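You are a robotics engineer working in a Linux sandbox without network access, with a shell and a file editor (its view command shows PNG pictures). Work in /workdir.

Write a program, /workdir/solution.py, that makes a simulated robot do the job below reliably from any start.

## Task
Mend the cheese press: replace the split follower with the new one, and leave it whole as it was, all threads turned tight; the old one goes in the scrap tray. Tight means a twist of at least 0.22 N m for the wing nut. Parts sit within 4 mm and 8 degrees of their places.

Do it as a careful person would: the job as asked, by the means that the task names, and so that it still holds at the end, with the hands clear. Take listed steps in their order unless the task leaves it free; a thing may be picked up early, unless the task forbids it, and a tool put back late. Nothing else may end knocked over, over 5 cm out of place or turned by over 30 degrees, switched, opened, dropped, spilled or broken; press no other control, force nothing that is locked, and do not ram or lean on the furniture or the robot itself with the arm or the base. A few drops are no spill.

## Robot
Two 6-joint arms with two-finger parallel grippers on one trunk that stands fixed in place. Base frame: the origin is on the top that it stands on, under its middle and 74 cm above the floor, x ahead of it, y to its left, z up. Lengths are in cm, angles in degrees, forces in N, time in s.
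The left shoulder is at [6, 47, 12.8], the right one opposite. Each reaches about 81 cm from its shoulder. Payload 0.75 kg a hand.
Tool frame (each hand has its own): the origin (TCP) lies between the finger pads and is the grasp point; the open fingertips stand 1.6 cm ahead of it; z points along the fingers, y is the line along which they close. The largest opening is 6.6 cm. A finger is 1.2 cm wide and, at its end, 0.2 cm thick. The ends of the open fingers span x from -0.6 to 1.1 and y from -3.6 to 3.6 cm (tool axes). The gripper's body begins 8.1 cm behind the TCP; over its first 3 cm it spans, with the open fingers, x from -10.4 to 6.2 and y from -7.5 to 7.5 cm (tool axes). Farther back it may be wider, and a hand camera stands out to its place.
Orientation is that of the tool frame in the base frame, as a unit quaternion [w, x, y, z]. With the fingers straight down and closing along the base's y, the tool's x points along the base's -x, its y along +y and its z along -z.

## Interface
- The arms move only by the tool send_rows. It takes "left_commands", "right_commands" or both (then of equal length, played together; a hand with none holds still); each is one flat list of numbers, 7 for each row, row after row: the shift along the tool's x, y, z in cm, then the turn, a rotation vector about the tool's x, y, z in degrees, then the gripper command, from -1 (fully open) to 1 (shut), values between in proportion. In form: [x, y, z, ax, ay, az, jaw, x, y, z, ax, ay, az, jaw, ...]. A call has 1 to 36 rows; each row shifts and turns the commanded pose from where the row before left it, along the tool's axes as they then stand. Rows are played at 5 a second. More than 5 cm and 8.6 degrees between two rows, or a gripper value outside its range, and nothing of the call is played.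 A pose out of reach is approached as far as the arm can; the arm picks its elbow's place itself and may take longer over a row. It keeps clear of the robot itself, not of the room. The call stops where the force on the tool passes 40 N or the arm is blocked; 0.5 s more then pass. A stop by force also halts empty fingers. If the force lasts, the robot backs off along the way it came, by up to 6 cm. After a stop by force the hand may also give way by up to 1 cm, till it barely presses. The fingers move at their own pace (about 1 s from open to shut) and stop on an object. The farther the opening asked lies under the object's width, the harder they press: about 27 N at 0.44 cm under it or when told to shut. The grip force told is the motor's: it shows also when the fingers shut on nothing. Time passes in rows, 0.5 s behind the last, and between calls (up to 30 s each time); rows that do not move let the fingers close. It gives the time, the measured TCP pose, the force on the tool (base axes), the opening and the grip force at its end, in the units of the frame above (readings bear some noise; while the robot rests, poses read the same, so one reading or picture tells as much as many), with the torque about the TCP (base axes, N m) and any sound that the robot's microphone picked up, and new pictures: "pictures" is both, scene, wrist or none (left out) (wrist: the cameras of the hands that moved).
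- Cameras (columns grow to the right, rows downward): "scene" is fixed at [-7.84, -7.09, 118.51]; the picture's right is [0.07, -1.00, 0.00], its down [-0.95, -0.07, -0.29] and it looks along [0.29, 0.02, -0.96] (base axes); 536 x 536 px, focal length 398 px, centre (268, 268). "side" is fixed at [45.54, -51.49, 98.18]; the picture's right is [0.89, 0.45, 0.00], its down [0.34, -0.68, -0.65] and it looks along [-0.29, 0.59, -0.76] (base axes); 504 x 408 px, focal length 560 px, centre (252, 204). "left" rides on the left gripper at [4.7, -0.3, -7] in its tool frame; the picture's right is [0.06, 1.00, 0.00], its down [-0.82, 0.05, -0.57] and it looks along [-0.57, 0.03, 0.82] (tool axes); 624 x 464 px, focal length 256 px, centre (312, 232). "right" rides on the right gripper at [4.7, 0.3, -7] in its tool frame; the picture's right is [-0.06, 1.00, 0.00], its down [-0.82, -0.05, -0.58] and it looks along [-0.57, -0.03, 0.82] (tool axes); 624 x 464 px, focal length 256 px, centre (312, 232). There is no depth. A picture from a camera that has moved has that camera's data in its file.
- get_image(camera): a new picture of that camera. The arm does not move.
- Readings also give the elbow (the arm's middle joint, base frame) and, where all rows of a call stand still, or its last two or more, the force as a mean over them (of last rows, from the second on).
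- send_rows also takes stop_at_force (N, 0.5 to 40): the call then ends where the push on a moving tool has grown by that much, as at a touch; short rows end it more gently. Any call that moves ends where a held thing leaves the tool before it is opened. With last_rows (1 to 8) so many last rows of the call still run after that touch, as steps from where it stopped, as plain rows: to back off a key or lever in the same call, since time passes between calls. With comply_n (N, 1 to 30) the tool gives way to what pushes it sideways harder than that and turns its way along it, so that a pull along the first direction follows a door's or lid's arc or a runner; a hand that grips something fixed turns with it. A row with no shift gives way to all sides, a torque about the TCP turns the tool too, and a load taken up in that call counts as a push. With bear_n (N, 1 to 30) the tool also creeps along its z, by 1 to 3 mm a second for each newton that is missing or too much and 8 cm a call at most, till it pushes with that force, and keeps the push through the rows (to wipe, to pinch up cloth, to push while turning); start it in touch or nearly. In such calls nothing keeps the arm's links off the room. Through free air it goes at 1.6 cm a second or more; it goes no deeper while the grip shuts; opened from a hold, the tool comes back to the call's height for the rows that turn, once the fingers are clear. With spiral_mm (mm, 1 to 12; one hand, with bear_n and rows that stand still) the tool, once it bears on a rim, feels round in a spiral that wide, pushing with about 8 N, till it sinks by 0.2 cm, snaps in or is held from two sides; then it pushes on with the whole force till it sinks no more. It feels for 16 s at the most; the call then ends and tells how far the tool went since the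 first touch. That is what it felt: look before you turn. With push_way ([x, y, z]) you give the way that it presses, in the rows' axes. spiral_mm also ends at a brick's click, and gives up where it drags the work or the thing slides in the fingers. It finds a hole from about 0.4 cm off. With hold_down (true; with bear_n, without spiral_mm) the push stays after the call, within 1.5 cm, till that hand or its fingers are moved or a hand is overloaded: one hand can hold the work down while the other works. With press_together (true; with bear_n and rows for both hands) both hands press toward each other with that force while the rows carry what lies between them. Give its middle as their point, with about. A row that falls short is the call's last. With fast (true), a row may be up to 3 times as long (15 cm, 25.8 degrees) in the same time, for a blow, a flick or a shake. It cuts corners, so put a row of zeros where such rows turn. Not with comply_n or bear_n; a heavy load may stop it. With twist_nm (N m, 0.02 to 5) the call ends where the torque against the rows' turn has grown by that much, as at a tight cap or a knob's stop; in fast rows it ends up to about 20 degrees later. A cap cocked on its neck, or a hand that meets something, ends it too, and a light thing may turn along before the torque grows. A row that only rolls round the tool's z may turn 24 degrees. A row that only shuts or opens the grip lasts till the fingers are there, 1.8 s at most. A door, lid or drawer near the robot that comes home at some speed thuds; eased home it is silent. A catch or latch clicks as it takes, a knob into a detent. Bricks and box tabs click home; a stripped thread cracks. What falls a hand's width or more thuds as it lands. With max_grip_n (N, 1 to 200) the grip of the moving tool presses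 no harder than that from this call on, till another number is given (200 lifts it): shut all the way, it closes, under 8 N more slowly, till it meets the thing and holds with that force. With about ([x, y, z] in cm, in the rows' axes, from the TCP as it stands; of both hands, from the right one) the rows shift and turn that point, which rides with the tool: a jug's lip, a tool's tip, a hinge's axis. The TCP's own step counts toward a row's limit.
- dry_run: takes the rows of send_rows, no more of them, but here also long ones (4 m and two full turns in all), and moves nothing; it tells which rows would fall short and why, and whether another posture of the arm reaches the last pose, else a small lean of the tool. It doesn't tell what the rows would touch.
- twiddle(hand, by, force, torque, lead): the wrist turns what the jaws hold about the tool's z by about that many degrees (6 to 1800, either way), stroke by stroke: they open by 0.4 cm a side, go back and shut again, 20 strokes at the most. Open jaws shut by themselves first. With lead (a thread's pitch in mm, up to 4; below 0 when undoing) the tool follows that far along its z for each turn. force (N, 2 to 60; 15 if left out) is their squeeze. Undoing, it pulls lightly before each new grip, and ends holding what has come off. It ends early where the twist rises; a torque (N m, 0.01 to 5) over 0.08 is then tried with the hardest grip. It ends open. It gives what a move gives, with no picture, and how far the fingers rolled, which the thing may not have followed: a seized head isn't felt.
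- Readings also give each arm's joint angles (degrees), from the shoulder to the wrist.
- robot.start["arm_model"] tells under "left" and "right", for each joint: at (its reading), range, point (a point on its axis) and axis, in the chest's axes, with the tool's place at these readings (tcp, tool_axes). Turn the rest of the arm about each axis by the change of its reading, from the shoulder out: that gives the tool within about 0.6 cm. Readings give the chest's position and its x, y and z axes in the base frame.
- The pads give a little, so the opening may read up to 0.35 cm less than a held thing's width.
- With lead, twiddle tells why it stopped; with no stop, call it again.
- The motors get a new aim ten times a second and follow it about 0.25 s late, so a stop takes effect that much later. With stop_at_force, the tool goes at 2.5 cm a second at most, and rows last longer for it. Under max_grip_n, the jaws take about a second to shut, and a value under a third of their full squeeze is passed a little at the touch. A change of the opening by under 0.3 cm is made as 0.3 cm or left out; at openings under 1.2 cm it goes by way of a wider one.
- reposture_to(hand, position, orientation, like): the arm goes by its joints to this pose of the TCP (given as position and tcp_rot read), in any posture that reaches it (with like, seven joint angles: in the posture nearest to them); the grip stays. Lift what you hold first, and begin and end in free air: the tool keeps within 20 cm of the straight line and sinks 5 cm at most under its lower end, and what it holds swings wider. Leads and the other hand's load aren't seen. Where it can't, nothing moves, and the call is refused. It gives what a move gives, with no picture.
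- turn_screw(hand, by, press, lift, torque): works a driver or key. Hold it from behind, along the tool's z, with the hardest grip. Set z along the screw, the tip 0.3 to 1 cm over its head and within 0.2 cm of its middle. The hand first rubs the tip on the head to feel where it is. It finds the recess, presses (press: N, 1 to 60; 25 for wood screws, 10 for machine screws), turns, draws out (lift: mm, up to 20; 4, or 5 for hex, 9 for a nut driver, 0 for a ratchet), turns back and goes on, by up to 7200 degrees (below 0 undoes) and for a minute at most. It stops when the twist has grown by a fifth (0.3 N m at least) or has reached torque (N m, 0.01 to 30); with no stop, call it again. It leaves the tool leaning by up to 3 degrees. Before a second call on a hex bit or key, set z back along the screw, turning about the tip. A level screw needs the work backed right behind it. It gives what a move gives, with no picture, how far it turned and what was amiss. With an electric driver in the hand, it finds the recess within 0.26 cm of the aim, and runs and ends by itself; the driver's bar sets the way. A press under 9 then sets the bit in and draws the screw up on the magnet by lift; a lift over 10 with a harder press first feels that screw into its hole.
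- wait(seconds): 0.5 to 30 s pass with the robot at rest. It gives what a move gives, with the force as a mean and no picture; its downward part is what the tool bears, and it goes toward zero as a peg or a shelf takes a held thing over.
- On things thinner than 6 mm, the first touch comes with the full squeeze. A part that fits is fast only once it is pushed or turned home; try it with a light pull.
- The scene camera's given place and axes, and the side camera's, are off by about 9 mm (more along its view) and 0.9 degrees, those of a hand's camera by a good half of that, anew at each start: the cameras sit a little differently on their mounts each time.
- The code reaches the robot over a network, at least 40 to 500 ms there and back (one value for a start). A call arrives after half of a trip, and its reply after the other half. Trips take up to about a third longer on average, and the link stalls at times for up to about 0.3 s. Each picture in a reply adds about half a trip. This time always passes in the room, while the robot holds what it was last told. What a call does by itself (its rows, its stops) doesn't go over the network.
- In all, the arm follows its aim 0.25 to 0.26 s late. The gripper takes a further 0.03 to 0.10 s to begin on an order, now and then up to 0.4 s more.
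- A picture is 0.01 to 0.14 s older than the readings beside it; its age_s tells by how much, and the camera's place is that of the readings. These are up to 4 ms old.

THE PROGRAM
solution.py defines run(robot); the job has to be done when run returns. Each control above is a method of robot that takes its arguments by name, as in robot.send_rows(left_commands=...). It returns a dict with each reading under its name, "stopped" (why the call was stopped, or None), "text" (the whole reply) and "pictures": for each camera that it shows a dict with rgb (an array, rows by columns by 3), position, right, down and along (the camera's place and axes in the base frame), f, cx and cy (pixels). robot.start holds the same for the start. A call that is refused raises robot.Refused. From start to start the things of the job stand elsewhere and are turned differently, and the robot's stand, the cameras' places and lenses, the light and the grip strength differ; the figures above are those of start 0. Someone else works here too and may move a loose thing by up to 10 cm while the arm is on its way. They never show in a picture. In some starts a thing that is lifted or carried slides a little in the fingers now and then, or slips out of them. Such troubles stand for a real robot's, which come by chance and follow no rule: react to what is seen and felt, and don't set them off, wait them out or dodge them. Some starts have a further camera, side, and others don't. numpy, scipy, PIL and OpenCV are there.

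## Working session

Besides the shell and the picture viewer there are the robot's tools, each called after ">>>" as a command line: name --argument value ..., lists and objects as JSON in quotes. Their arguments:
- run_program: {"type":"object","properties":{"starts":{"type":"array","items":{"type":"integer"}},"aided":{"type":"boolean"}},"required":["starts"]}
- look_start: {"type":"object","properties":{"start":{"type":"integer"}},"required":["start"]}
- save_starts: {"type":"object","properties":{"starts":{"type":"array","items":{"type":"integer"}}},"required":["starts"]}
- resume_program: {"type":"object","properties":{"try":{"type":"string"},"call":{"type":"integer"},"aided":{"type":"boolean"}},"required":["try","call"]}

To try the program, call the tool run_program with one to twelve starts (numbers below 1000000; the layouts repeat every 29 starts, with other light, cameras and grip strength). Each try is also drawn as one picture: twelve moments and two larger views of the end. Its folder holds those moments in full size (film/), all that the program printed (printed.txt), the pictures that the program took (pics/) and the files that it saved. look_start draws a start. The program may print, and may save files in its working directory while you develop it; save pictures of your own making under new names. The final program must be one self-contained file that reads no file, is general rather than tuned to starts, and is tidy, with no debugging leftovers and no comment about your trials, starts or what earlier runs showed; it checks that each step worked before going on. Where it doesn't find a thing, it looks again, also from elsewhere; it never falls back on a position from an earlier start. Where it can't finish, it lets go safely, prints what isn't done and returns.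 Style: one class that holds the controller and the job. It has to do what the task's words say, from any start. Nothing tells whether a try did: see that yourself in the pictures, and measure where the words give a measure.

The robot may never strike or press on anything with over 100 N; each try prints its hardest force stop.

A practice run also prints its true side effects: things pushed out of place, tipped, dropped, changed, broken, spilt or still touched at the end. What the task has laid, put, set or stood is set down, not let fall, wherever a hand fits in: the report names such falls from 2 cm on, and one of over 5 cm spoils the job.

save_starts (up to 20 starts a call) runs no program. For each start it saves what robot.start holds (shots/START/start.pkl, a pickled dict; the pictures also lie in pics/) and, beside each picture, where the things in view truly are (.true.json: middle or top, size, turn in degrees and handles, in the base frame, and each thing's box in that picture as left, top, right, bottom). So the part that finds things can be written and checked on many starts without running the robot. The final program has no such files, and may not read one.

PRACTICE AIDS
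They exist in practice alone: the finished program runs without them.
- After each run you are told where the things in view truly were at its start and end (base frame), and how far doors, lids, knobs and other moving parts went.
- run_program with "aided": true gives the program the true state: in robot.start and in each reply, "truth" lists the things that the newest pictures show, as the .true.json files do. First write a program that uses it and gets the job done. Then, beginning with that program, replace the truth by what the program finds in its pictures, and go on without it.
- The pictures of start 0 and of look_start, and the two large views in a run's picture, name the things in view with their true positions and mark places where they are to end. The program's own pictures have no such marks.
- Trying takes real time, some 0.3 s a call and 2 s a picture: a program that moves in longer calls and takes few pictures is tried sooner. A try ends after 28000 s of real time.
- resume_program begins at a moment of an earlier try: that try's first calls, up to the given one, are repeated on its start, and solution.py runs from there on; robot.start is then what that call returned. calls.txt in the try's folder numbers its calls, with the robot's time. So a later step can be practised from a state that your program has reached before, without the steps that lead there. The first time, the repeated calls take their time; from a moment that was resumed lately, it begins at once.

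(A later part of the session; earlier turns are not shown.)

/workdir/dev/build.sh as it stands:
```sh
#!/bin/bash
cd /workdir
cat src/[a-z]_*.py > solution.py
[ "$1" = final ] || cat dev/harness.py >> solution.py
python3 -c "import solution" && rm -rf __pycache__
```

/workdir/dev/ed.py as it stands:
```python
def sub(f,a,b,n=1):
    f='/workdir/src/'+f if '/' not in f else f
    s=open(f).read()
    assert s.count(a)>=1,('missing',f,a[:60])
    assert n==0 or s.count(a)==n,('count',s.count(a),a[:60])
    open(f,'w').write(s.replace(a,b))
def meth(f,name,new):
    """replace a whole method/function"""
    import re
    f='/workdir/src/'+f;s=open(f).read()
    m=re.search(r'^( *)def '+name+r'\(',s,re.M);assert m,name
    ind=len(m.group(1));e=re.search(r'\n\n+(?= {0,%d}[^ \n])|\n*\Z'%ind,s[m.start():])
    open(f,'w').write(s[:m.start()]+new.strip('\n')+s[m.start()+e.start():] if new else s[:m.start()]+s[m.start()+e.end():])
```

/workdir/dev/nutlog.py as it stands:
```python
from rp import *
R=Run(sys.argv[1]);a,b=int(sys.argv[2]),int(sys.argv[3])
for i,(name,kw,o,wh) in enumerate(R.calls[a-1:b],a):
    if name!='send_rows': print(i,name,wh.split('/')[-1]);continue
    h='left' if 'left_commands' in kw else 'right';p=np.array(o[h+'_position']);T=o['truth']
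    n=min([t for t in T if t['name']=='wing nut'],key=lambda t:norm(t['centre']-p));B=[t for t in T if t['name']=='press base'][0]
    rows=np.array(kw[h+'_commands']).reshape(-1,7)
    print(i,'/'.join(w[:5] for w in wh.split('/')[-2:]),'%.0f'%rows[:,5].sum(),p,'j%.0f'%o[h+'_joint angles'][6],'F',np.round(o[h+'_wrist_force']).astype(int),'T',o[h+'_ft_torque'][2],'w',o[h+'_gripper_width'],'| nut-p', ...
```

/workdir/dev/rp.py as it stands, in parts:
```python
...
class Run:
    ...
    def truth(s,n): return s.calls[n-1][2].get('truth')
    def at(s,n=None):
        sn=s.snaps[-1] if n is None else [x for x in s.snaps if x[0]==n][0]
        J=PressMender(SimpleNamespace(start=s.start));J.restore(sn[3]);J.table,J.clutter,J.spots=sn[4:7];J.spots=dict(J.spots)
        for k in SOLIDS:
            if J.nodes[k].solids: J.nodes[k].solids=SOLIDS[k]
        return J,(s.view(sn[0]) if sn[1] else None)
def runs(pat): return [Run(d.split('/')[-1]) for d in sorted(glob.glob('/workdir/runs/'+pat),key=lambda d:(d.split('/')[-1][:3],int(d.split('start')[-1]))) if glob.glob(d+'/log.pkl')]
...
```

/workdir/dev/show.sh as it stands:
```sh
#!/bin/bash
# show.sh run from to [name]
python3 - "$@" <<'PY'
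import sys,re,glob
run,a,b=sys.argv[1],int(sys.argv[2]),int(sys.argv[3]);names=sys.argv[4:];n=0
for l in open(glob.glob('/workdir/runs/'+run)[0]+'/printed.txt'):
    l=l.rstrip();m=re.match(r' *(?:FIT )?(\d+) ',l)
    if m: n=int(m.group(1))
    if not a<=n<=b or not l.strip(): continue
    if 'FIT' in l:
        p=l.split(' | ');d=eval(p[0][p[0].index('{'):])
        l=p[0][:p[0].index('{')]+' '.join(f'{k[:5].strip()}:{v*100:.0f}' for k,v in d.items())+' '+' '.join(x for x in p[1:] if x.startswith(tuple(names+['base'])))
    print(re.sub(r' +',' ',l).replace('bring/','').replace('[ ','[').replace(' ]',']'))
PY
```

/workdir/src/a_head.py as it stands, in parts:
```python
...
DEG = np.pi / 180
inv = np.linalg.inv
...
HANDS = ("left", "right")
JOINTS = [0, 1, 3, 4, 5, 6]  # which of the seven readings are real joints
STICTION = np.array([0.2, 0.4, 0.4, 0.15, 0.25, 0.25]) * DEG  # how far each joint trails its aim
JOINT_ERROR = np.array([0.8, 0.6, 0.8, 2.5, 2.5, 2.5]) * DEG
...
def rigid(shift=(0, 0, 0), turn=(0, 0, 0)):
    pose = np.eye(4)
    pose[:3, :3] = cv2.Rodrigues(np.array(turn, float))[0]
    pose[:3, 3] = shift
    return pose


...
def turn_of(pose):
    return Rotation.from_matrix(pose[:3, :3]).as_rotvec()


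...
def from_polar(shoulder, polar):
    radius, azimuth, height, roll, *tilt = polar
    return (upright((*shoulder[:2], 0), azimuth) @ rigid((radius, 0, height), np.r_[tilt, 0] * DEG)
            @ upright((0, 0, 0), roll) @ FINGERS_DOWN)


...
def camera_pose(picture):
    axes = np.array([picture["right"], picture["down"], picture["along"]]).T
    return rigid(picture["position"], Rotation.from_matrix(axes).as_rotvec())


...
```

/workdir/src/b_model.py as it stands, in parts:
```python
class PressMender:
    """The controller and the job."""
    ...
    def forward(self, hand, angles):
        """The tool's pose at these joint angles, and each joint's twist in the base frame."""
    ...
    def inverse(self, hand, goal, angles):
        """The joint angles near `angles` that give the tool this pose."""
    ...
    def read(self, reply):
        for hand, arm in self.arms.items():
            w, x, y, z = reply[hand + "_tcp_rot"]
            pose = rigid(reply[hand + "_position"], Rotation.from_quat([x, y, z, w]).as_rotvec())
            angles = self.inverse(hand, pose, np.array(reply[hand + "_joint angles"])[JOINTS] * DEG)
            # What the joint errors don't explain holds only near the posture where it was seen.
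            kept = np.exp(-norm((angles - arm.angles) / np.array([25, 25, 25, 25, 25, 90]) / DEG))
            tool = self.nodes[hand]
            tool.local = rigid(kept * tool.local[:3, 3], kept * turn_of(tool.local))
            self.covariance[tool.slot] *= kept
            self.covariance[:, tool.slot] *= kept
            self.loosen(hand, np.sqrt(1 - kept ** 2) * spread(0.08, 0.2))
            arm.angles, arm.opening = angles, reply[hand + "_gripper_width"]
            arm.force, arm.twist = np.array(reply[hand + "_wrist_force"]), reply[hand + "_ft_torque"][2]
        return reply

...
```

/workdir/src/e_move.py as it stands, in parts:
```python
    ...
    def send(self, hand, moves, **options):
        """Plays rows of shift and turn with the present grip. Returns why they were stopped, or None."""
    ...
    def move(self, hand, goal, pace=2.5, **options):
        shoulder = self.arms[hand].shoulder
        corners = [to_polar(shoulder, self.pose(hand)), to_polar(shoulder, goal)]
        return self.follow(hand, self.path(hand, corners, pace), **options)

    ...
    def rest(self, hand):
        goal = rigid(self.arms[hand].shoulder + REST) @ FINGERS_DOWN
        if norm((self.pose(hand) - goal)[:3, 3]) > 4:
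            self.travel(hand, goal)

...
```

View /workdir/start0/pics/000_side.png

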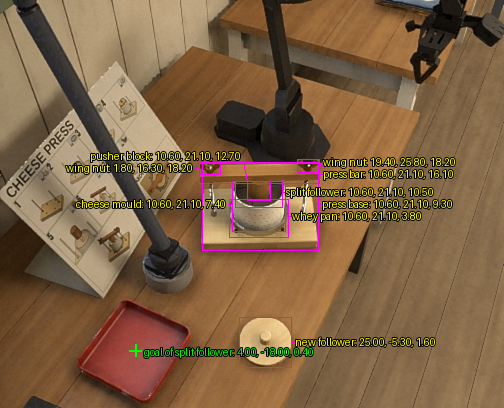

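```bash
cd /workdir/dev; python3 nutlog.py 008_start22 400 600 | grep -v "settl/move\|wind_/" | cut -c1-150; ls ../runs/008_start22; python3 - <<'E'
from rp import *
R=Run('008_start22')
for n in (1,400,590,628,643): print(n,[ {k:v for k,v in t.items() if k not in('box','boxes','seen_in')} for t in R.truth(n) if t['name'] in('wing nut','press bar','pusher block')])
E
```

```text
400 rise/move 0 [ 9.   25.49 20.55] j-70 F [ 1 -2 -6] T 0.0 w 5.62 | nut-p [ 15.7 -10.  -19.4] -46 base [10.8, 26.4] 32.0  
401 get_image look
402 take/grip 0 [ 8.99 25.53 20.66] j-70 F [ 1 -4 -4] T 0.0 w 4.43 | nut-p [ 15.7 -10.  -19.5] -46 base [10.8, 26.4] 32.0  
403 reach/trave -103 [24.05 14.62  8.83] j14 F [ 0 -1  5] T 0.03 w 4.43 | nut-p [ 0.6  0.9 -7.6] -46 base [10.8, 26.4] 32.0  
404 get_image look
405 take/move -0 [24.19 14.35  5.1 ] j14 F [0 0 6] T -0.11 w 4.43 | nut-p [ 0.5  1.2 -3.9] -46 base [10.8, 26.4] 32.0  
406 get_image look
411 take/grip 0 [24.33 14.39  2.17] j14 F [ 1 -2 -1] T -0.05 w 1.67 | nut-p [ 0.4  1.1 -0.9] -46 base [10.8, 26.4] 32.0  
412 rise/move 0 [24.25 14.54  4.02] j14 F [ 1 -1 -8] T 0.07 w 1.67 | nut-p [ 0.4  1.1 -0.9] -46 base [10.8, 26.4] 32.0  
413 get_image look
414 reach/trave 2 [18.38 30.59 22.42] j3 F [ 4 -6  5] T 0.02 w 1.67 | nut-p [ 0.7  1.3 -0.9] -46 base [10.8, 26.4] 32.0  
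415 get_image look
417 get_image look
419 put/move -1 [18.67 30.37 19.88] j3 F [ 0 -2  6] T 0.0 w 1.67 | nut-p [ 0.6  1.3 -0.8] -46 base [10.8, 26.4] 32.0  
420 get_image look
421 put/move -0 [18.63 30.35 19.78] j4 F [ 5 -3 10] T -0.08 w 1.67 | nut-p [ 0.7  1.3 -0.8] -45 base [10.9, 26.4] 32.0  
422 get_image look
423 put/grip 0 [18.54 30.32 19.72] j5 F [ 3 -2  5] T -0.01 w 4.39 | nut-p [ 0.8  1.4 -0.7] -45 base [10.9, 26.4] 32.0  
424 rise/move 1 [18.42 30.33 23.84] j5 F [-4  4 -6] T 0.0 w 4.39 | nut-p [ 0.9  1.4 -4.8] -45 base [10.9, 26.4] 32.0  
425 get_image look
426 strad/grip 0 [18.44 30.36 23.89] j5 F [-1  2 -5] T 0.03 w 6.57 | nut-p [ 0.9  1.3 -4.9] -45 base [10.9, 26.4] 32.0  
427 reach/trave 5 [18.32 30.6  24.39] j-1 F [ 5 -6  5] T -0.02 w 6.57 | nut-p [ 1.   1.1 -5.4] -45 base [10.9, 26.4] 32.0  
428 get_image look
429 strad/roll -6 [18.33 30.59 24.26] j4 F [ 4 -5  5] T -0.04 w 6.57 | nut-p [ 1.   1.1 -5.3] -45 base [10.9, 26.4] 32.0  
430 get_image look
431 strad/move -1 [18.22 30.85 20.99] j5 F [ 4 -6  5] T -0.01 w 6.57 | nut-p [ 1.1  0.8 -2. ] -45 base [10.9, 26.4] 32.0  
432 get_image look
438 strok/grip 0 [18.31 30.67 19.65] j5 F [ 4 -1  5] T 0.0 w 1.67 | nut-p [ 1.   1.  -0.6] -45 base [10.9, 26.4] 32.0  
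439 strok/roll 96 [18.3  30.67 19.61] j-91 F [3 1 6] T 0.0 w 1.67 | nut-p [ 1.   1.  -0.7] -140 base [10.9, 26.4] 32.0  
444 strok/grip 0 [18.08 30.56 19.63] j89 F [1 0 5] T 0.02 w 1.65 | nut-p [ 1.2  1.1 -0.7] -141 base [10.9, 26.4] 32.0  
445 strok/roll 180 [18.58 30.85 19.55] j-90 F [ 3  2 -1] T 0.05 w 1.61 | nut-p [ 0.7  0.8 -0.7] 46 base [10.9, 26.4] 32.0  
452 get_image look
453 strok/grip 0 [18.28 30.64 19.44] j90 F [ 2 -1  6] T -0.02 w 1.67 | nut-p [ 1.   1.1 -0.5] 43 base [10.9, 26.4] 32.0  
454 strok/roll 180 [18.34 30.72 19.39] j-90 F [ 2 -1  0] T 0.06 w 1.67 | nut-p [ 1.   1.  -0.6] -135 base [10.9, 26.4] 32.0  
461 strok/grip 0 [18.28 30.63 19.54] j89 F [-1  1  2] T -0.02 w 1.67 | nut-p [ 1.   1.1 -0.7] -135 base [10.9, 26.4] 32.0  
462 strok/roll 180 [18.35 30.7  19.46] j-90 F [0 3 0] T 0.03 w 1.65 | nut-p [ 0.9  1.  -0.8] 49 base [10.9, 26.4] 32.0  
468 strok/grip 0 [18.31 30.58 19.78] j90 F [ 0 -1  0] T -0.02 w 1.65 | nut-p [ 1.1  1.  -1.1] 49 base [10.9, 26.3] 32.0  
469 strok/roll 180 [18.56 30.61 19.78] j-89 F [ 2  2 -1] T 0.08 w 1.56 | nut-p [ 0.9  0.9 -1.1] -118 base [11.0, 26.3] 32.0  
475 strok/grip 0 [18.39 30.61 19.66] j90 F [2 0 0] T -0.02 w 1.56 | nut-p [ 1.1  1.1 -1. ] -119 base [11.0, 26.4] 32.0  
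476 strok/roll 180 [18.5  30.76 19.59] j-90 F [0 2 0] T 0.1 w 1.56 | nut-p [ 1.   0.9 -1. ] 63 base [11.0, 26.4] 32.0  
481 get_image look
482 strok/grip 0 [18.37 30.66 19.46] j89 F [-1  0  0] T 0.08 w 1.56 | nut-p [ 1.1  1.  -0.9] 63 base [11.0, 26.4] 32.0  
483 strok/roll 180 [18.5  30.84 19.4 ] j-90 F [ 2  1 -4] T 0.14 w 1.56 | nut-p [ 0.9  1.  -0.8] -116 base [11.0, 26.5] 32.0  
488 strok/grip 0 [18.4  30.76 19.41] j88 F [-4  5  0] T 0.01 w 1.58 | nut-p [ 1.   1.  -0.8] -116 base [11.0, 26.5] 32.0  
489 strok/roll 180 [18.46 30.81 19.38] j-90 F [3 0 0] T 0.05 w 1.58 | nut-p [ 0.9  1.  -0.9] 65 base [11.0, 26.5] 32.0  
493 strok/grip 0 [18.16 30.58 19.32] j90 F [ 4 -3  0] T 0.0 w 1.58 | nut-p [ 1.2  1.2 -0.8] 65 base [11.0, 26.5] 32.0  
494 strok/roll 181 [18.67 30.96 19.27] j-90 F [8 2 0] T 0.06 w 1.58 | nut-p [ 0.8  0.8 -0.8] -114 base [11.0, 26.4] 32.0  
498 strok/grip 0 [18.48 30.74 19.35] j90 F [-2  2  0] T 0.04 w 1.58 | nut-p [ 1.   1.1 -1. ] -115 base [11.0, 26.4] 32.0  
499 strok/roll 181 [18.49 30.74 19.31] j-90 F [-1  1  1] T 0.04 w 1.58 | nut-p [ 1.   1.1 -0.9] 64 base [11.0, 26.4] 32.0  
503 get_image look
504 rise/move 1 [18.06 30.42 23.23] j90 F [-2  3 -6] T -0.03 w 6.59 | nut-p [ 1.4  1.4 -4.8] 64 base [11.0, 26.4] 32.0  
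505 take/grip 0 [18.11 30.4  23.4 ] j90 F [-3  4 -6] T 0.03 w 4.41 | nut-p [ 1.4  1.4 -5. ] 64 base [11.0, 26.4] 32.0  
506 reach/trave 54 [27.32 19.58  8.9 ] j34 F [0 0 6] T -0.02 w 4.41 | nut-p [ 0.2  0.9 -7.7] -16 base [11.0, 26.4] 32.0  
507 get_image look
508 take/move -2 [27.18 19.64  4.98] j36 F [ 1 -1  5] T -0.08 w 4.41 | nut-p [ 0.3  0.9 -3.8] -16 base [11.0, 26.4] 32.0  
509 get_image look
511 take/grip 0 [27.31 19.78  1.94] j35 F [-1  0  5] T 0.01 w 1.67 | nut-p [ 0.2  0.8 -0.7] -16 base [11.0, 26.4] 32.0  
512 rise/move 0 [27.28 19.85  3.72] j35 F [ 0 -1 -9] T 0.04 w 1.67 | nut-p [ 0.2  0.8 -0.7] -16 base [11.0, 26.4] 32.0  
513 get_image look
514 reach/trave 76 [ 0.55 20.26 22.14] j9 F [ 0 -7  4] T 0.01 w 1.67 | nut-p [ 2.   0.9 -0.7] -90 base [11.0, 26.4] 32.0  
515 get_image look
517 get_image look
519 put/move -0 [ 0.61 20.12 19.65] j8 F [-1  0  8] T 0.03 w 1.67 | nut-p [ 2.   1.  -0.6] -91 base [11.0, 26.4] 32.0  
520 get_image look
521 put/move -2 [ 0.62 20.11 19.65] j9 F [ 0  1 -2] T 0.07 w 1.67 | nut-p [ 2.   1.  -0.6] -91 base [11.0, 26.4] 32.0  ft hand): the force on the tool
522 get_image look
523 put/grip 0 [ 0.64 20.14 19.65] j9 F [ 1  4 -3] T 0.0 w 4.39 | nut-p [ 2.   1.  -0.6] -91 base [11.0, 26.4] 32.0  
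524 rise/move 0 [ 0.64 20.18 23.77] j9 F [ 0 -2 -7] T -0.03 w 4.39 | nut-p [ 2.   0.9 -4.8] -91 base [11.0, 26.4] 32.0  
525 get_image look
526 strad/grip 0 [ 0.69 20.18 23.84] j9 F [-1 -3 -5] T 0.04 w 6.57 | nut-p [ 1.9  0.9 -4.8] -91 base [11.0, 26.4] 32.0  
527 reach/trave -39 [ 0.54 20.55 24.26] j49 F [ -1 -10   4] T -0.03 w 6.57 | nut-p [ 2.1  0.6 -5.3] -91 base [11.0, 26.4] 32.0  
528 get_image look
529 strad/roll 41 [ 0.53 20.53 24.21] j8 F [-1 -4  2] T 0.0 w 6.57 | nut-p [ 2.1  0.6 -5.2] -91 base [11.0, 26.4] 32.0  
530 get_image look
531 strad/move -0 [ 0.67 20.46 21.1 ] j7 F [0 0 4] T -0.01 w 6.57 | nut-p [ 1.9  0.6 -2.1] -91 base [11.0, 26.4] 32.0  
532 get_image look
535 strok/grip 0 [ 0.64 20.43 19.82] j7 F [ 0  1 -1] T 0.0 w 1.67 | nut-p [ 2.   0.7 -0.8] -91 base [11.0, 26.4] 32.0  
536 strok/roll 49 [ 0.59 20.43 19.83] j-41 F [-1 -1  0] T 0.03 w 1.67 | nut-p [ 2.   0.7 -0.8] -139 base [11.0, 26.4] 32.0  
544 strok/grip 0 [ 0.67 20.51 19.81] j139 F [-1 -3  0] T -0.01 w 1.67 | nut-p [ 1.9  0.6 -0.9] -139 base [11.0, 26.4] 32.0  
545 strok/roll 180 [ 0.5  20.51 19.76] j-40 F [-2 -3  0] T 0.07 w 1.67 | nut-p [ 2.   0.6 -0.9] 42 base [11.0, 26.4] 32.0  
548 get_image look
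549 strok/grip 0 [ 0.57 20.56 19.82] j139 F [-1 -1  0] T 0.03 w 1.67 | nut-p [ 1.9  0.5 -0.9] 42 base [11.0, 26.4] 32.0  
550 strok/roll 179 [ 0.56 20.55 19.78] j-40 F [-2 -2 -1] T 0.06 w 1.67 | nut-p [ 1.9  0.6 -1. ] -136 base [11.0, 26.4] 32.0  
555 strok/grip 0 [ 0.49 20.52 19.7 ] j139 F [-2 -6  3] T -0.02 w 1.67 | nut-p [ 2.   0.6 -0.9] -136 base [11.0, 26.4] 32.0  
556 strok/roll 180 [ 0.57 20.57 19.63] j-40 F [-1 -4  0] T 0.06 w 1.67 | nut-p [ 1.9  0.5 -0.8] 46 base [11.0, 26.4] 32.0  
559 strok/grip 0 [ 0.54 20.58 19.67] j139 F [-1 -4  0] T -0.04 w 1.67 | nut-p [ 2.   0.5 -0.9] 46 base [11.0, 26.4] 32.0  
560 strok/roll 180 [ 0.54 20.56 19.62] j-40 F [-1 -4  0] T 0.06 w 1.67 | nut-p [ 2.   0.5 -0.9] -132 base [11.0, 26.4] 32.0  
563 strok/grip 0 [ 0.56 20.59 19.65] j139 F [-2 -2  0] T 0.02 w 1.67 | nut-p [ 1.9  0.5 -0.9] -132 base [11.0, 26.4] 32.0  
564 strok/roll 179 [ 0.44 20.58 19.64] j-40 F [-2 -2  0] T 0.05 w 1.58 | nut-p [ 2.   0.6 -0.9] 64 base [10.9, 26.5] 32.0  
569 get_image look
570 strok/grip 0 [ 0.4  20.45 19.48] j139 F [-2  0  0] T -0.03 w 1.56 | nut-p [ 2.   0.7 -0.9] 64 base [10.9, 26.4] 32.0  
571 strok/roll 180 [ 0.67 20.45 19.39] j-40 F [-1 -2  3] T 0.06 w 1.56 | nut-p [ 1.8  0.6 -0.8] -116 base [10.9, 26.3] 32.0  
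579 strok/grip 0 [ 0.61 20.56 19.48] j140 F [3 0 1] T -0.01 w 1.58 | nut-p [ 1.8  0.4 -0.9] -116 base [10.9, 26.3] 32.0  
580 strok/roll 180 [ 0.2  20.51 19.4 ] j-39 F [-2  2 -1] T 0.05 w 1.58 | nut-p [ 2.1  0.7 -0.9] 64 base [10.8, 26.4] 32.0  
583 strok/grip 0 [ 0.35 20.61 19.37] j140 F [-1  0  3] T -0.03 w 1.58 | nut-p [ 1.9  0.6 -0.9] 64 base [10.8, 26.4] 32.0  
584 strok/roll 180 [ 0.29 20.6  19.32] j-39 F [-1  0  0] T 0.1 w 1.56 | nut-p [ 2.   0.6 -0.8] -116 base [10.8, 26.4] 32.0  
587 strok/grip 0 [ 0.36 20.62 19.3 ] j140 F [ 0  1 -1] T 0.01 w 1.58 | nut-p [ 1.9  0.6 -0.8] -116 base [10.8, 26.4] 32.0  
588 strok/roll 180 [ 0.24 20.61 19.28] j-39 F [-2  1  0] T 0.05 w 1.56 | nut-p [ 2.1  0.6 -0.9] 64 base [10.8, 26.4] 31.0  
591 get_image look
592 rise/move 1 [ 0.39 20.61 23.46] j140 F [ 0 -2 -7] T 0.03 w 6.59 | nut-p [ 1.9  0.6 -5.1] 64 base [10.8, 26.4] 31.0  
593 reach/trave 90 [ 0.45 20.63 23.83] j49 F [ -2 -10   5] T -0.02 w 6.59 | nut-p [ 1.8  0.6 -5.4] 64 base [10.8, 26.4] 31.0  
594 get_image look
595 strad/roll -95 [ 0.45 20.71 23.72] j143 F [-1 -3  0] T 0.0 w 6.59 | nut-p [ 1.8  0.5 -5.3] 64 base [10.8, 26.4] 31.0  
596 get_image look
597 strad/move -1 [ 0.44 20.56 20.51] j144 F [1 0 4] T 0.01 w 6.59 | nut-p [ 1.9  0.6 -2.1] 64 base [10.8, 26.4] 31.0  
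598 get_image look
calls.txt
film
film.png
log.pkl
pics
printed.txt
solution.py
1 [{'name': 'pusher block', 'centre': [10.9, 26.2, 12.7], 'size': [4.8, 4.8, 5.0], 'yaw': 32.0, 'tilt': 0, 'foot_top_z': [10.2, 15.2]}, {'name': 'press bar', 'centre': [10.9, 26.2, 16.1], 'size': [24.4, 3.2, 1.8], 'yaw': 32.0, 'tilt': 0, 'foot_top_z': [15.2, 17.0]}, {'name': 'wing nut', 'centre': [2.5, 20.8, 18.2], 'size': [4.4, 1.8, 2.5], 'yaw': 32.0, 'tilt': 0, 'foot_top_z': [17.0, 19.4]}, {'name': 'wing nut', 'centre': [19.4, 31.5, 18.2], 'size': [4.4, 1.8, 2.5], 'yaw': 32.0, 'tilt': 0, 'foot_top_z': [17.0, 19.4]}]
400 [{'name': 'pusher block', 'centre': [10.9, 26.3, 12.7], 'size': [4.8, 4.8, 5.0], 'yaw': 29.0, 'tilt': 0, 'foot_top_z': [10.2, 15.2]}, {'name': 'press bar', 'centre': [10.8, 26.4, 16.1], 'size': [24.4, 3.2, 1.8], 'yaw': 33.0, 'tilt': 0, 'foot_top_z': [15.2, 17.0]}, {'name': 'wing nut', 'centre': [27.5, 20.5, 1.2], 'size': [4.4, 1.8, 2.5], 'yaw': -16.0, 'tilt': 0, 'foot_top_z': [0.0, 2.5]}, {'name': 'wing nut', 'centre': [24.7, 15.5, 1.2], 'size': [4.4, 1.8, 2.5], 'yaw': -46.0, 'tilt': 0, 'foot_top_z': [0.0, 2.5]}]
590 [{'name': 'pusher block', 'centre': [10.9, 26.3, 12.7], 'size': [4.8, 4.8, 5.0], 'yaw': 28.0, 'tilt': 0, 'foot_top_z': [10.2, 15.2]}, {'name': 'press bar', 'centre': [10.8, 26.4, 16.1], 'size': [24.4, 3.2, 1.8], 'yaw': 32.0, 'tilt': 0, 'foot_top_z': [15.2, 17.0]}, {'name': 'wing nut', 'centre': [2.3, 21.2, 18.4], 'size': [4.4, 1.8, 2.5], 'yaw': 64.0, 'tilt': 0, 'foot_top_z': [17.2, 19.6]}, {'name': 'wing nut', 'centre': [19.3, 31.7, 18.4], 'size': [4.4, 1.8, 2.5], 'yaw': 63.0, 'tilt': 0, 'foot_top_z': [17.1, 19.6]}]
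628 [{'name': 'pusher block', 'centre': [10.8, 26.3, 12.7], 'size': [4.8, 4.8, 5.0], 'yaw': 28.0, 'tilt': 0, 'foot_top_z': [10.2, 15.2]}, {'name': 'press bar', 'centre': [10.7, 26.4, 16.1], 'size': [24.4, 3.2, 1.8], 'yaw': 32.0, 'tilt': 1, 'foot_top_z': [15.1, 17.2]}, {'name': 'wing nut', 'centre': [2.2, 21.3, 18.1], 'size': [4.4, 1.8, 2.5], 'yaw': -22.0, 'tilt': 0, 'foot_top_z': [16.9, 19.3]}, {'name': 'wing nut', 'centre': [19.3, 31.7, 18.4], 'size': [4.4, 1.8, 2.5], 'yaw': 63.0, 'tilt': 0, 'foot_top_z': [17.1, 19.6]}]
643 [{'name': 'pusher block', 'centre': [10.8, 26.3, 12.7], 'size': [4.8, 4.8, 5.0], 'yaw': 28.0, 'tilt': 0, 'foot_top_z': [10.2, 15.2]}, {'name': 'press bar', 'centre': [10.7, 26.4, 16.1], 'size': [24.4, 3.2, 1.8], 'yaw': 32.0, 'tilt': 1, 'foot_top_z': [15.0, 17.2]}, {'name': 'wing nut', 'centre': [2.2, 21.3, 18.1], 'size': [4.4, 1.8, 2.5], 'yaw': -58.0, 'tilt': 0, 'foot_top_z': [16.9, 19.3]}, {'name': 'wing nut', 'centre': [19.3, 31.6, 18.4], 'size': [4.4, 1.8, 2.5], 'yaw': 63.0, 'tilt': 0, 'foot_top_z': [17.1, 19.6]}]
```

```bash
cd /workdir/dev; python3 nutlog.py 008_start0 20 75 | cut -c1-150; ./show.sh 008_start0 20 75 first | grep -v "^[0-9]"
```

```text
20 strad/roll 93 [18.66 25.78 23.05] j-90 F [ 5 -8  3] T 0.01 w 6.59 | nut-p [ 0.7  0.  -4.9] 28 base [10.6, 21.1] 28.0  
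21 get_image look
22 strad/move 0 [19.31 25.91 19.86] j-92 F [ 0 -1  6] T 0.02 w 6.59 | nut-p [ 0.1 -0.1 -1.7] 28 base [10.6, 21.1] 28.0  
23 get_image look
24 settl/move -1 [19.39 25.9  18.6 ] j-92 F [ 0 -1  6] T -0.05 w 6.59 | nut-p [ 0.  -0.1 -0.4] 28 base [10.6, 21.1] 28.0  
25 settl/move 0 [19.2 26.  18.6] j-92 F [ 6 -8  3] T -0.05 w 6.59 | nut-p [ 0.2 -0.2 -0.4] 28 base [10.6, 21.1] 28.0  
26 settl/move 0 [19.08 25.89 18.8 ] j-92 F [-3  7 -6] T -0.02 w 6.59 | nut-p [ 0.3 -0.1 -0.6] 28 base [10.6, 21.1] 28.0  
27 settl/move 0 [19.24 25.95 18.68] j-92 F [-4  5 -3] T 0.02 w 6.59 | nut-p [ 0.2 -0.1 -0.5] 28 base [10.6, 21.1] 28.0  
28 strok/grip 0 [19.37 25.92 18.67] j-92 F [ 0 -1  2] T -0.01 w 1.68 | nut-p [ 0.  -0.1 -0.5] 28 base [10.6, 21.1] 28.0  
29 strok/roll -183 [19.01 25.77 18.71] j90 F [-4  2  0] T -0.06 w 1.57 | nut-p [ 0.4  0.  -0.4] -175 base [10.6, 21.1] 28.0  
30 wind_/grip 0 [19.33 25.94 18.72] j90 F [-2  2 -2] T -0.01 w 6.59 | nut-p [ 0.1 -0.1 -0.4] -175 base [10.6, 21.1] 28.0  
31 wind_/roll 180 [19.45 25.96 18.75] j-89 F [-2  2  1] T -0.04 w 6.59 | nut-p [-0.1 -0.2 -0.4] -175 base [10.6, 21.1] 28.0  
32 settl/move 1 [19.13 25.83 18.76] j-89 F [ 4 -5 -2] T -0.01 w 6.59 | nut-p [ 0.3 -0.  -0.5] -175 base [10.6, 21.1] 28.0  
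33 get_image look
34 strok/grip 0 [18.95 25.75 18.83] j-89 F [ 4 -5  0] T -0.04 w 1.6 | nut-p [ 0.4  0.1 -0.5] -173 base [10.6, 21.1] 28.0  
35 strok/roll -180 [19.47 26.27 18.86] j90 F [4 3 0] T -0.1 w 1.6 | nut-p [-0.2 -0.2 -0.6] 7 base [10.6, 21.2] 29.0  
36 wind_/grip 0 [18.94 25.9  18.89] j91 F [ 2 -3  0] T -0.03 w 6.59 | nut-p [ 0.4  0.2 -0.6] 8 base [10.6, 21.2] 29.0  
37 wind_/roll 180 [18.87 25.8  18.91] j-88 F [ 0 -2  0] T -0.02 w 6.59 | nut-p [ 0.4  0.3 -0.6] 8 base [10.6, 21.2] 29.0  
38 settl/move -0 [19.29 25.86 18.91] j-89 F [-3  3  1] T 0.03 w 6.59 | nut-p [ 0.   0.2 -0.6] 8 base [10.6, 21.2] 29.0  
39 strok/grip 0 [19.43 25.97 18.75] j-89 F [-2  4  0] T -0.02 w 1.57 | nut-p [ 0.1 -0.1 -0.4] 8 base [10.7, 21.2] 28.0  
40 strok/roll -180 [19.35 25.92 18.78] j90 F [-2  2  4] T -0.04 w 1.57 | nut-p [ 0.1 -0.  -0.4] -173 base [10.7, 21.2] 28.0  
41 wind_/grip 0 [19.44 25.87 18.81] j91 F [-2  2  1] T 0.01 w 6.59 | nut-p [ 0.1  0.  -0.4] -173 base [10.7, 21.2] 28.0  
42 wind_/roll 180 [19.55 25.82 18.79] j-89 F [0 0 0] T -0.02 w 6.59 | nut-p [-0.1  0.1 -0.4] -173 base [10.7, 21.2] 28.0  
43 settl/move 1 [19.16 25.9  19.06] j-89 F [ 3 -2 -5] T 0.02 w 6.59 | nut-p [ 0.3  0.  -0.7] -173 base [10.7, 21.2] 28.0  
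44 settl/move 0 [19.09 25.88 18.9 ] j-89 F [-3  7 -6] T 0.0 w 6.59 | nut-p [ 0.4  0.  -0.5] -173 base [10.7, 21.2] 28.0  
45 settl/move -1 [19.28 25.77 18.88] j-89 F [ 1 -4  0] T -0.04 w 6.59 | nut-p [ 0.2  0.1 -0.5] -173 base [10.7, 21.2] 28.0  
46 settl/move 1 [19.18 25.93 18.93] j-89 F [ 6 -8  2] T 0.03 w 6.59 | nut-p [ 0.3 -0.  -0.5] -173 base [10.7, 21.2] 28.0  
47 strok/grip 0 [19.21 25.97 18.92] j-89 F [ 6 -8  0] T -0.03 w 1.6 | nut-p [ 0.3  0.  -0.5] -172 base [10.7, 21.2] 29.0  
48 strok/roll -180 [19.41 26.26 18.97] j90 F [ 6 -4  2] T -0.02 w 1.6 | nut-p [-0.  -0.1 -0.5] 7 base [10.7, 21.3] 29.0  
49 wind_/grip 0 [19.11 26.11 19.  ] j90 F [ 6 -7  3] T -0.01 w 6.59 | nut-p [ 0.3  0.1 -0.5] 7 base [10.7, 21.3] 29.0  
50 wind_/roll 180 [19.07 26.14 19.  ] j-89 F [ 2 -3  0] T -0.03 w 6.59 | nut-p [ 0.3  0.1 -0.5] 7 base [10.7, 21.3] 29.0  
51 settl/move 1 [19.37 25.71 18.82] j-90 F [-4  6 -3] T -0.02 w 6.59 | nut-p [ 0.   0.5 -0.3] 7 base [10.7, 21.3] 29.0  
52 settl/move -1 [19.24 25.91 19.06] j-89 F [ 6 -7  3] T -0.03 w 6.59 | nut-p [ 0.2  0.3 -0.6] 7 base [10.7, 21.3] 29.0  
53 strok/grip 0 [19.11 26.09 19.07] j-89 F [ 2 -4  0] T 0.0 w 1.6 | nut-p [ 0.4  0.1 -0.6] 8 base [10.7, 21.3] 29.0  
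54 strok/roll -180 [19.45 26.41 19.13] j91 F [6 0 6] T 0.0 w 1.6 | nut-p [-0.1 -0.1 -0.6] -172 base [10.7, 21.4] 29.0  
55 wind_/grip 0 [19.45 26.41 19.13] j91 F [ 0 -1  1] T 0.02 w 6.55 | nut-p [-0.1 -0.1 -0.6] -172 base [10.7, 21.4] 29.0  
56 wind_/roll 181 [19.03 26.09 19.13] j-89 F [ 0 -1  0] T 0.03 w 6.55 | nut-p [ 0.4  0.2 -0.6] -172 base [10.7, 21.4] 29.0  
57 settl/move -1 [19.49 25.64 19.04] j-90 F [-3  3 -2] T 0.01 w 6.55 | nut-p [-0.1  0.7 -0.5] -172 base [10.7, 21.4] 29.0  
58 settl/move 0 [19.27 25.97 18.96] j-89 F [ 6 -7  3] T -0.04 w 6.55 | nut-p [ 0.1  0.3 -0.5] -172 base [10.7, 21.4] 29.0  
59 settl/move -0 [19.07 25.87 19.  ] j-89 F [ 0  0 -7] T -0.06 w 6.55 | nut-p [ 0.3  0.4 -0.5] -172 base [10.7, 21.4] 29.0  
60 settl/move 0 [19.2  25.86 19.04] j-89 F [-5  6 -4] T 0.01 w 6.55 | nut-p [ 0.2  0.4 -0.5] -172 base [10.7, 21.4] 29.0  
61 get_image look
62 strok/grip 0 [19.31 25.88 18.99] j-90 F [0 2 0] T 0.01 w 1.6 | nut-p [ 0.4  0.1 -0.5] -172 base [10.9, 21.3] 28.0  
63 strok/roll -180 [19.79 26.2  19.01] j90 F [2 6 0] T -0.06 w 1.6 | nut-p [-0.1 -0.2 -0.4] 8 base [10.9, 21.3] 28.0  
64 wind_/grip 0 [19.41 25.76 19.02] j90 F [-3  5 -5] T -0.02 w 6.59 | nut-p [ 0.3  0.2 -0.4] 9 base [10.9, 21.3] 28.0  
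65 wind_/roll 180 [19.34 25.7  19.09] j-89 F [-2  1 -2] T -0.01 w 6.59 | nut-p [ 0.4  0.3 -0.5] 9 base [10.9, 21.3] 28.0  
66 settl/move 0 [19.18 26.23 19.16] j-90 F [ 5 -8  5] T 0.02 w 6.59 | nut-p [ 0.5 -0.2 -0.6] 9 base [10.9, 21.3] 28.0  
67 strok/grip 0 [19.36 26.24 19.12] j-90 F [ 5 -7  0] T -0.04 w 1.6 | nut-p [ 0.3 -0.  -0.5] 9 base [10.9, 21.4] 29.0  
68 strok/roll -180 [19.57 26.48 19.14] j90 F [ 7 -5  4] T -0.04 w 1.6 | nut-p [ 0.  -0.1 -0.5] -171 base [10.9, 21.5] 29.0  
69 wind_/grip 0 [19.57 26.48 19.14] j90 F [1 0 1] T 0.0 w 6.59 | nut-p [ 0.  -0.1 -0.5] -171 base [10.9, 21.5] 29.0  
70 wind_/roll 180 [19.3  26.43 19.15] j-90 F [ 4 -5  4] T 0.0 w 6.59 | nut-p [ 0.3 -0.  -0.5] -171 base [10.9, 21.5] 29.0  
71 settl/move -0 [19.02 26.08 19.16] j-90 F [-3  8 -6] T -0.03 w 6.59 | nut-p [ 0.6  0.3 -0.6] -171 base [10.9, 21.5] 29.0  
72 settl/move -0 [19.33 26.16 19.13] j-90 F [ 1 -4  0] T 0.01 w 6.59 | nut-p [ 0.3  0.2 -0.5] -171 base [10.9, 21.5] 29.0  
73 strok/grip 0 [19.43 26.26 19.15] j-90 F [ 1 -1  0] T 0.03 w 1.6 | nut-p [ 0.3  0.  -0.5] -171 base [10.9, 21.4] 29.0  
74 strok/roll -180 [19.64 26.38 19.21] j89 F [1 1 0] T -0.1 w 1.6 | nut-p [ 0.1 -0.1 -0.5] 8 base [10.9, 21.4] 29.0  
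75 wind_/grip 0 [19.53 26.26 19.21] j90 F [ 1 -1  0] T -0.01 w 6.55 | nut-p [ 0.2  0.  -0.5] 8 base [10.9, 21.4] 29.0  
 FIT 21 unscrew/straddle/look bar:79 base:81 block:77 first:60 left:94 mould:89 new f:80 pan:56 secon:41 split:61 tray:28 base [0.35 -0.14 -0.05] y1.3 first nut [0.27 0.06 0.02] y1.4
 FIT 23 unscrew/straddle/look bar:71 base:84 block:79 first:54 left:98 mould:78 new f:76 pan:55 secon:43 split:59 tray:21 base [0.35 -0.13 -0.05] y1.2 first nut [0.29 0.05 0.02] y1.5
 SETTLED [0.02 0.07 -0.03] [0.29 -0.01 0.29]
 SETTLED [-0.07 -0.05 -0.04] [0.15 -0.01 0.33]
 FIT 33 unscrew/look bar:77 base:86 block:79 first:33 left:97 mould:74 new f:85 pan:61 secon:73 split:52 tray:35 base [0.37 -0.12 -0.05] y1.1 first nut [0.31 0.04 -0.02] y14.7
 SETTLED [0.06 -0.01 0.05] [-0.39 0.19 -0.02]
 SETTLED [-0.05 0.06 0.01] [-0.19 -0.11 -0.16]
 SETTLED [0.01 0.04 0.08] [-0.47 0.05 -0.16]
 SETTLED [-0.03 -0.01 -0.01] [-0.05 -0.19 0.09]
 FIT 61 unscrew/look bar:73 base:86 block:63 first:25 left:96 mould:71 new f:70 pan:51 secon:78 split:57 tray:46 base [0.36 -0.21 -0.05] y1.0 first nut [0.32 -0.11 0.03] y14.9
 SETTLED [-0.07 0.02 0.06] [-0.53 -0.09 0.19]
 SETTLED [0.08 -0.05 -0.03] [0.32 0.27 0.07]
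```

```bash
cd /workdir/dev; cat t9.py x1.py ed.py plot.py; ls ../runs | tail -8
```

```text
from rp import *
D=[]
for R in runs('008*'):
    J,_=R.at();prev=R.start;rows_=[]
    def st(o,h):
        w,x,y,z=o[h+'_tcp_rot'];P=rigid(o[h+'_position'],Rotation.from_quat([x,y,z,w]).as_rotvec())
        q=J.inverse(h,P,np.array(o[h+'_joint angles'])[JOINTS]*DEG);tw=J.forward(h,q)[1]
        F=np.array(o[h+'_wrist_force']);T=np.array(o[h+'_ft_torque'])+np.cross(P[:3,3]/100,F)
        return P,q,tw[:3].T@F/100+tw[3:].T@T
    for i,(name,kw,o,wh) in enumerate(R.calls,1):
        if name!='send_rows': continue
        h='left' if 'left_commands' in kw else 'right'
        P0,q0,t0=st(prev,h);P1,q1,t1=st(o,h);P=P0;q=q0;qs=[q0]
        for r in np.array(kw[h+'_commands']).reshape(-1,7): P=P@rigid(r[:3],r[3:6]*DEG);q=J.inverse(h,P,q);qs.append(q)
        D.append(dict(run=R.name,i=i,h=h,wh=wh,dc=(q-q0)/DEG,last=(qs[-1]-qs[-2])/DEG,dq=(q1-q0)/DEG,t0=t0,t1=t1,stop=o['stopped'],n=len(qs)-1,q=q1/DEG,p=P1[:3,3]));prev=o
pickle.dump(D,open('/tmp/D.pkl','wb'))

def mend(self):
    h='left';arm=self.arms[h];R=self.robot.r
    def q(): return arm.angles/DEG
    def jmove(seq):
        c=self.forward(h,self.c)[0];mv=[]
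        for d in seq:
            self.c=self.c+np.array(d)*DEG;s=inv(c)@self.forward(h,self.c)[0];c=c@s;mv.append([*s[:3,3],*(turn_of(s)/DEG),-1])
        o=self.read(R.send_rows(left_commands=np.ravel(mv).tolist()));return o
    def show(t): print('X',t,(q()-self.c/DEG),arm.force)
    self.c=arm.angles.copy()
    jmove([[2,.5,1,0,-1.5,1]]*8);show('big')
    for i in range(3): self.read(R.wait(seconds=.5));show('wait')
    for i in range(4): jmove([np.zeros(6)]);show('zero')
    jmove([np.zeros(6)]*10);show('zero10')
    for i in range(8): jmove([np.ones(6)*.2]);show('+.2')
    for i in range(8): jmove([np.ones(6)*-.2]);show('-.2')
    for i in range(4): jmove([np.ones(6)*1.5*(-1)**i]);show('1.5')
    for i in range(4): jmove([np.ones(6)*.3*(-1)**i]*5);show('5x.3')
    for i in range(4):
        a=np.array([0,1,-.8,.65,-.5,.4,-.3,.2,-.1,0])
        jmove([np.ones(6)*.7*(-1)**i]+[d*np.array([.5,1,-1,.4,.6,.6]) for d in np.diff(a)]);show('dither')
    for i in range(4): jmove([np.array([0,0,0,0,0,3])]);show('roll')
PressMender.mend=mend
def sub(f,a,b,n=1):
    f='/workdir/src/'+f if '/' not in f else f
    s=open(f).read()
    assert s.count(a)>=1,('missing',f,a[:60])
    assert n==0 or s.count(a)==n,('count',s.count(a),a[:60])
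    open(f,'w').write(s.replace(a,b))
def meth(f,name,new):
    """replace a whole method/function"""
    import re
    f='/workdir/src/'+f;s=open(f).read()
    m=re.search(r'^( *)def '+name+r'\(',s,re.M);assert m,name
    ind=len(m.group(1));e=re.search(r'\n\n+(?= {0,%d}[^ \n])|\n*\Z'%ind,s[m.start():])
    open(f,'w').write(s[:m.start()]+new.strip('\n')+s[m.start()+e.start():] if new else s[:m.start()]+s[m.start()+e.end():])
import cv2,numpy as np
COL=[(220,0,0),(0,150,0),(0,0,220),(200,150,0),(160,0,160),(0,160,160),(90,90,90)]
def scatter(x,y,c=None,xr=None,yr=None,txt='',W=300,H=260):
    im=np.full((H,W,3),255,np.uint8);x=np.array(x,float);y=np.array(y,float)
    xr=xr or (np.percentile(x,.5),np.percentile(x,99.5));yr=yr or (np.percentile(y,.5),np.percentile(y,99.5))
    f=lambda x,y:(int((x-xr[0])/(xr[1]-xr[0])*(W-1)),int((yr[1]-y)/(yr[1]-yr[0])*(H-1)))
    cv2.line(im,f(xr[0],0),f(xr[1],0),(200,200,200));cv2.line(im,f(0,yr[0]),f(0,yr[1]),(200,200,200))
    for k in range(len(x)): cv2.circle(im,f(x[k],y[k]),1,COL[0 if c is None else c[k]%7],-1)
    cv2.putText(im,f'{txt} x[{xr[0]:.2f},{xr[1]:.2f}] y[{yr[0]:.2f},{yr[1]:.2f}]',(2,11),0,.38,(0,0,0));cv2.rectangle(im,(0,0),(W-1,H-1),(0,0,0));return im
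008_start0
008_start10
008_start13
008_start2
008_start22
008_start5
009_start0
009_start13
```

```bash
cd /workdir/dev; python3 - <<'E'
from rp import *
for R in runs('008*'):
    J,_=R.at()
    for h in HANDS:
        d=[];e=[];m=[]
        for name,kw,o,wh in R.calls:
            if h+'_commands' in kw:
                w,x,y,z=o[h+'_tcp_rot'];P=rigid(o[h+'_position'],Rotation.from_quat([x,y,z,w]).as_rotvec());q0=np.array(o[h+'_joint angles'])[JOINTS]*DEG
                d.append((J.inverse(h,P,q0)-q0)/DEG);e.append((J.forward(h,q0)[0]-P)[:3,3]);last=q0,P
            if h in o['pictures'] and d:
                C=camera_pose(o['pictures'][h]);a=inv(J.forward(h,last[0])[0])@C;b=inv(last[1])@C
                if not m: a0=a
                m.append(np.r_[(a@inv(a0))[:3,3],turn_of(a@inv(a0))/DEG,(b@inv(a0))[:3,3],turn_of(b@inv(a0))/DEG])
        if len(d)>50:
            with np.printoptions(precision=3): print(R.name,h,len(d),np.mean(d,0),np.std(d,0),np.mean(e,0),np.std(e,0),'\n   cam',np.std(m,0))
print([k for k in R.calls[20][2]],R.calls[20][2]['text'])
E
```

```text
008_start0 left 215 [-0.014 -0.009  0.02  -0.001 -0.01  -0.021] [0.048 0.051 0.053 0.057 0.055 0.066] [-0.006 -0.008  0.005] [0.021 0.02  0.024] 
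   cam [0.031 0.025 0.033 0.036 0.055 0.077 0.028 0.018 0.033 0.054 0.064 0.087]
008_start2 left 107 [-0.013 -0.032  0.064  0.    -0.032  0.019] [0.046 0.046 0.055 0.043 0.056 0.064] [ 0.    -0.021  0.013] [0.023 0.021 0.027] 
   cam [0.032 0.038 0.053 0.094 0.08  0.053 0.024 0.021 0.052 0.09  0.071 0.043]
008_start2 right 181 [ 0.017  0.055 -0.093 -0.007  0.043 -0.008] [0.033 0.051 0.076 0.056 0.076 0.06 ] [ 0.002 -0.026 -0.005] [0.026 0.019 0.03 ] 
   cam [0.028 0.097 0.031 0.073 0.095 0.052 0.024 0.106 0.029 0.043 0.092 0.063]
008_start5 right 324 [-0.022 -0.008  0.026 -0.001 -0.007 -0.013] [0.042 0.051 0.065 0.057 0.065 0.066] [-0.01   0.012  0.009] [0.023 0.021 0.027] 
   cam [0.047 0.093 0.032 0.051 0.074 0.058 0.053 0.094 0.032 0.048 0.065 0.056]
008_start13 left 557 [ 0.042  0.011  0.019  0.001 -0.03   0.05 ] [0.053 0.048 0.05  0.056 0.054 0.073] [0.02  0.008 0.014] [0.022 0.021 0.024] 
   cam [0.025 0.023 0.032 0.054 0.063 0.066 0.032 0.024 0.028 0.056 0.071 0.063]
008_start22 left 573 [-0.004 -0.02   0.046  0.003 -0.019 -0.014] [0.058 0.049 0.047 0.057 0.055 0.079] [ 0.    -0.015  0.015] [0.02  0.021 0.021] 
   cam [0.036 0.036 0.048 0.075 0.089 0.085 0.03  0.023 0.044 0.074 0.092 0.089]
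['stopped', 'text', 'clock', 'left_position', 'left_tcp_rot', 'left_wrist_force', 'left_ft_torque', 'left_gripper_width', 'left_finger_force', 'left_joint angles', 'left_elbow', 'right_position', 'right_tcp_rot', 'right_wrist_force', 'right_ft_torque', 'right_gripper_width', 'right_finger_force', 'right_joint angles', 'right_elbow', "left joints allow a turn about the tool's z of", 'chest position', 'chest axes', 'truth', 'pictures'] clock: 37.9
left_position: [18.5, 30.51, 20.43]
left_tcp_rot: [0.039, 0.955, 0.294, -0.018]
left_wrist_force: [2.9, -6.0, 4.5]
left_ft_torque: [0.33, 0.1, -0.01]
left_gripper_width: 6.59
left_finger_force: 0.1
left_joint angles: [49.3, -31.2, 0.0, 123.6, 3.6, 84.4, -96.8]
left_elbow: [-0.79, 54.89, 41.51]
right_position: [29.73, -47.65, 31.25]
right_tcp_rot: [-0.018, -0.007, 1.0, -0.01]
right_wrist_force: [4.8, 0.5, 4.1]
right_ft_torque: [0.07, 0.12, -0.03]
right_gripper_width: 6.59
right_finger_force: 0.0
right_joint angles: [-0.6, -19.5, 0.0, 93.8, -1.2, 107.9, -1.9]
right_elbow: [1.61, -47.01, 43.09]
left joints allow a turn about the tool's z of: [70.0, -270.0]
chest position: [0.0, -0.01, 12.82]
chest axes: [[1.0, 0.0, 0.0], [0.0, 1.0, 0.0], [0.0, 0.0, 1.0]]
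```

```bash
cd /workdir/src; PYTHONPATH=../dev python3 - <<'E'
from ed import *
sub('a_head.py','[0.2, 0.4, 0.4, 0.15, 0.25, 0.25]','[0.15, 0.35, 0.35, 0.1, 0.17, 0.17]')
sub('b_model.py','''            angles = self.inverse(hand, pose, np.array(reply[hand + "_joint angles"])[JOINTS] * DEG)
''','''            angles = np.array(reply[hand + "_joint angles"])[JOINTS] * DEG
            angles = (angles + self.inverse(hand, pose, angles)) / 2
''')
sub('b_model.py','''            arm.angles, arm.opening =''','''            arm.lag = arm.lag + arm.angles - angles
            arm.angles, arm.opening =''')
meth('e_move.py','follow','''
    def follow(self, hand, poses, hold=1, scale=1, **options):
        """Leads the tool through these poses, aiming ahead of each joint by what friction holds it back."""
        arm = self.arms[hand]
        angles, lead = arm.angles, np.clip(arm.lag, -STICTION, STICTION)
        aims = [angles + lead]
        for pose in poses:
            goal = self.inverse(hand, pose @ inv(self.nodes[hand].local), angles + arm.errors) - arm.errors
            angles, lead = goal, np.clip(lead + 12 * (goal - angles), -STICTION*scale, STICTION*scale)
            aims.append(angles + lead)
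        if hold >= 0: aims += [aims[-1]] * hold + [angles]
        arm.lag = aims[-1] - arm.angles
        self.dbg = [aims[0], aims[-1], arm.angles, angles]
        aims = [self.forward(hand, aim)[0] for aim in aims]
        moves = [inv(a) @ b for a, b in zip(aims, aims[1:])]
        return self.send(hand, [np.r_[move[:3, 3], turn_of(move) / DEG] for move in moves], **options)
''')
E
cat > ../dev/x2.py <<'E'

def mend(self):
    rng=np.random.default_rng(int(abs(self.robot.start['left_position'][0])*100));out=[]
    for h in HANDS:
        arm=self.arms[h];sg=1 if h=='left' else -1
        for rad,z in ((26,26),(38,26),(46,24)):
            home=from_polar(arm.shoulder,(rad,-sg*10,z,20,0,0))
            self.move(h,home)
            for hold in (-1,0,1,3):
                for k in range(12):
                    g=rigid(rng.normal(size=3)*1.)@home if k%3==0 else rigid(rng.normal(size=3)*.15)@self.pose(h)@rigid(turn=rng.normal(size=3)*.3*DEG)
                    self.move(h,g,1.5,hold=hold);out.append((h,rad,hold,k%3,*self.dbg,arm.angles,(self.pose(h)-g)[:3,3]))
        self.rest(h)
    pickle.dump(out,open('x.pkl','wb'))
PressMender.mend=mend
E
cd ..; dev/build.sh; cat dev/x2.py >> solution.py
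```

```text
(no output)
```

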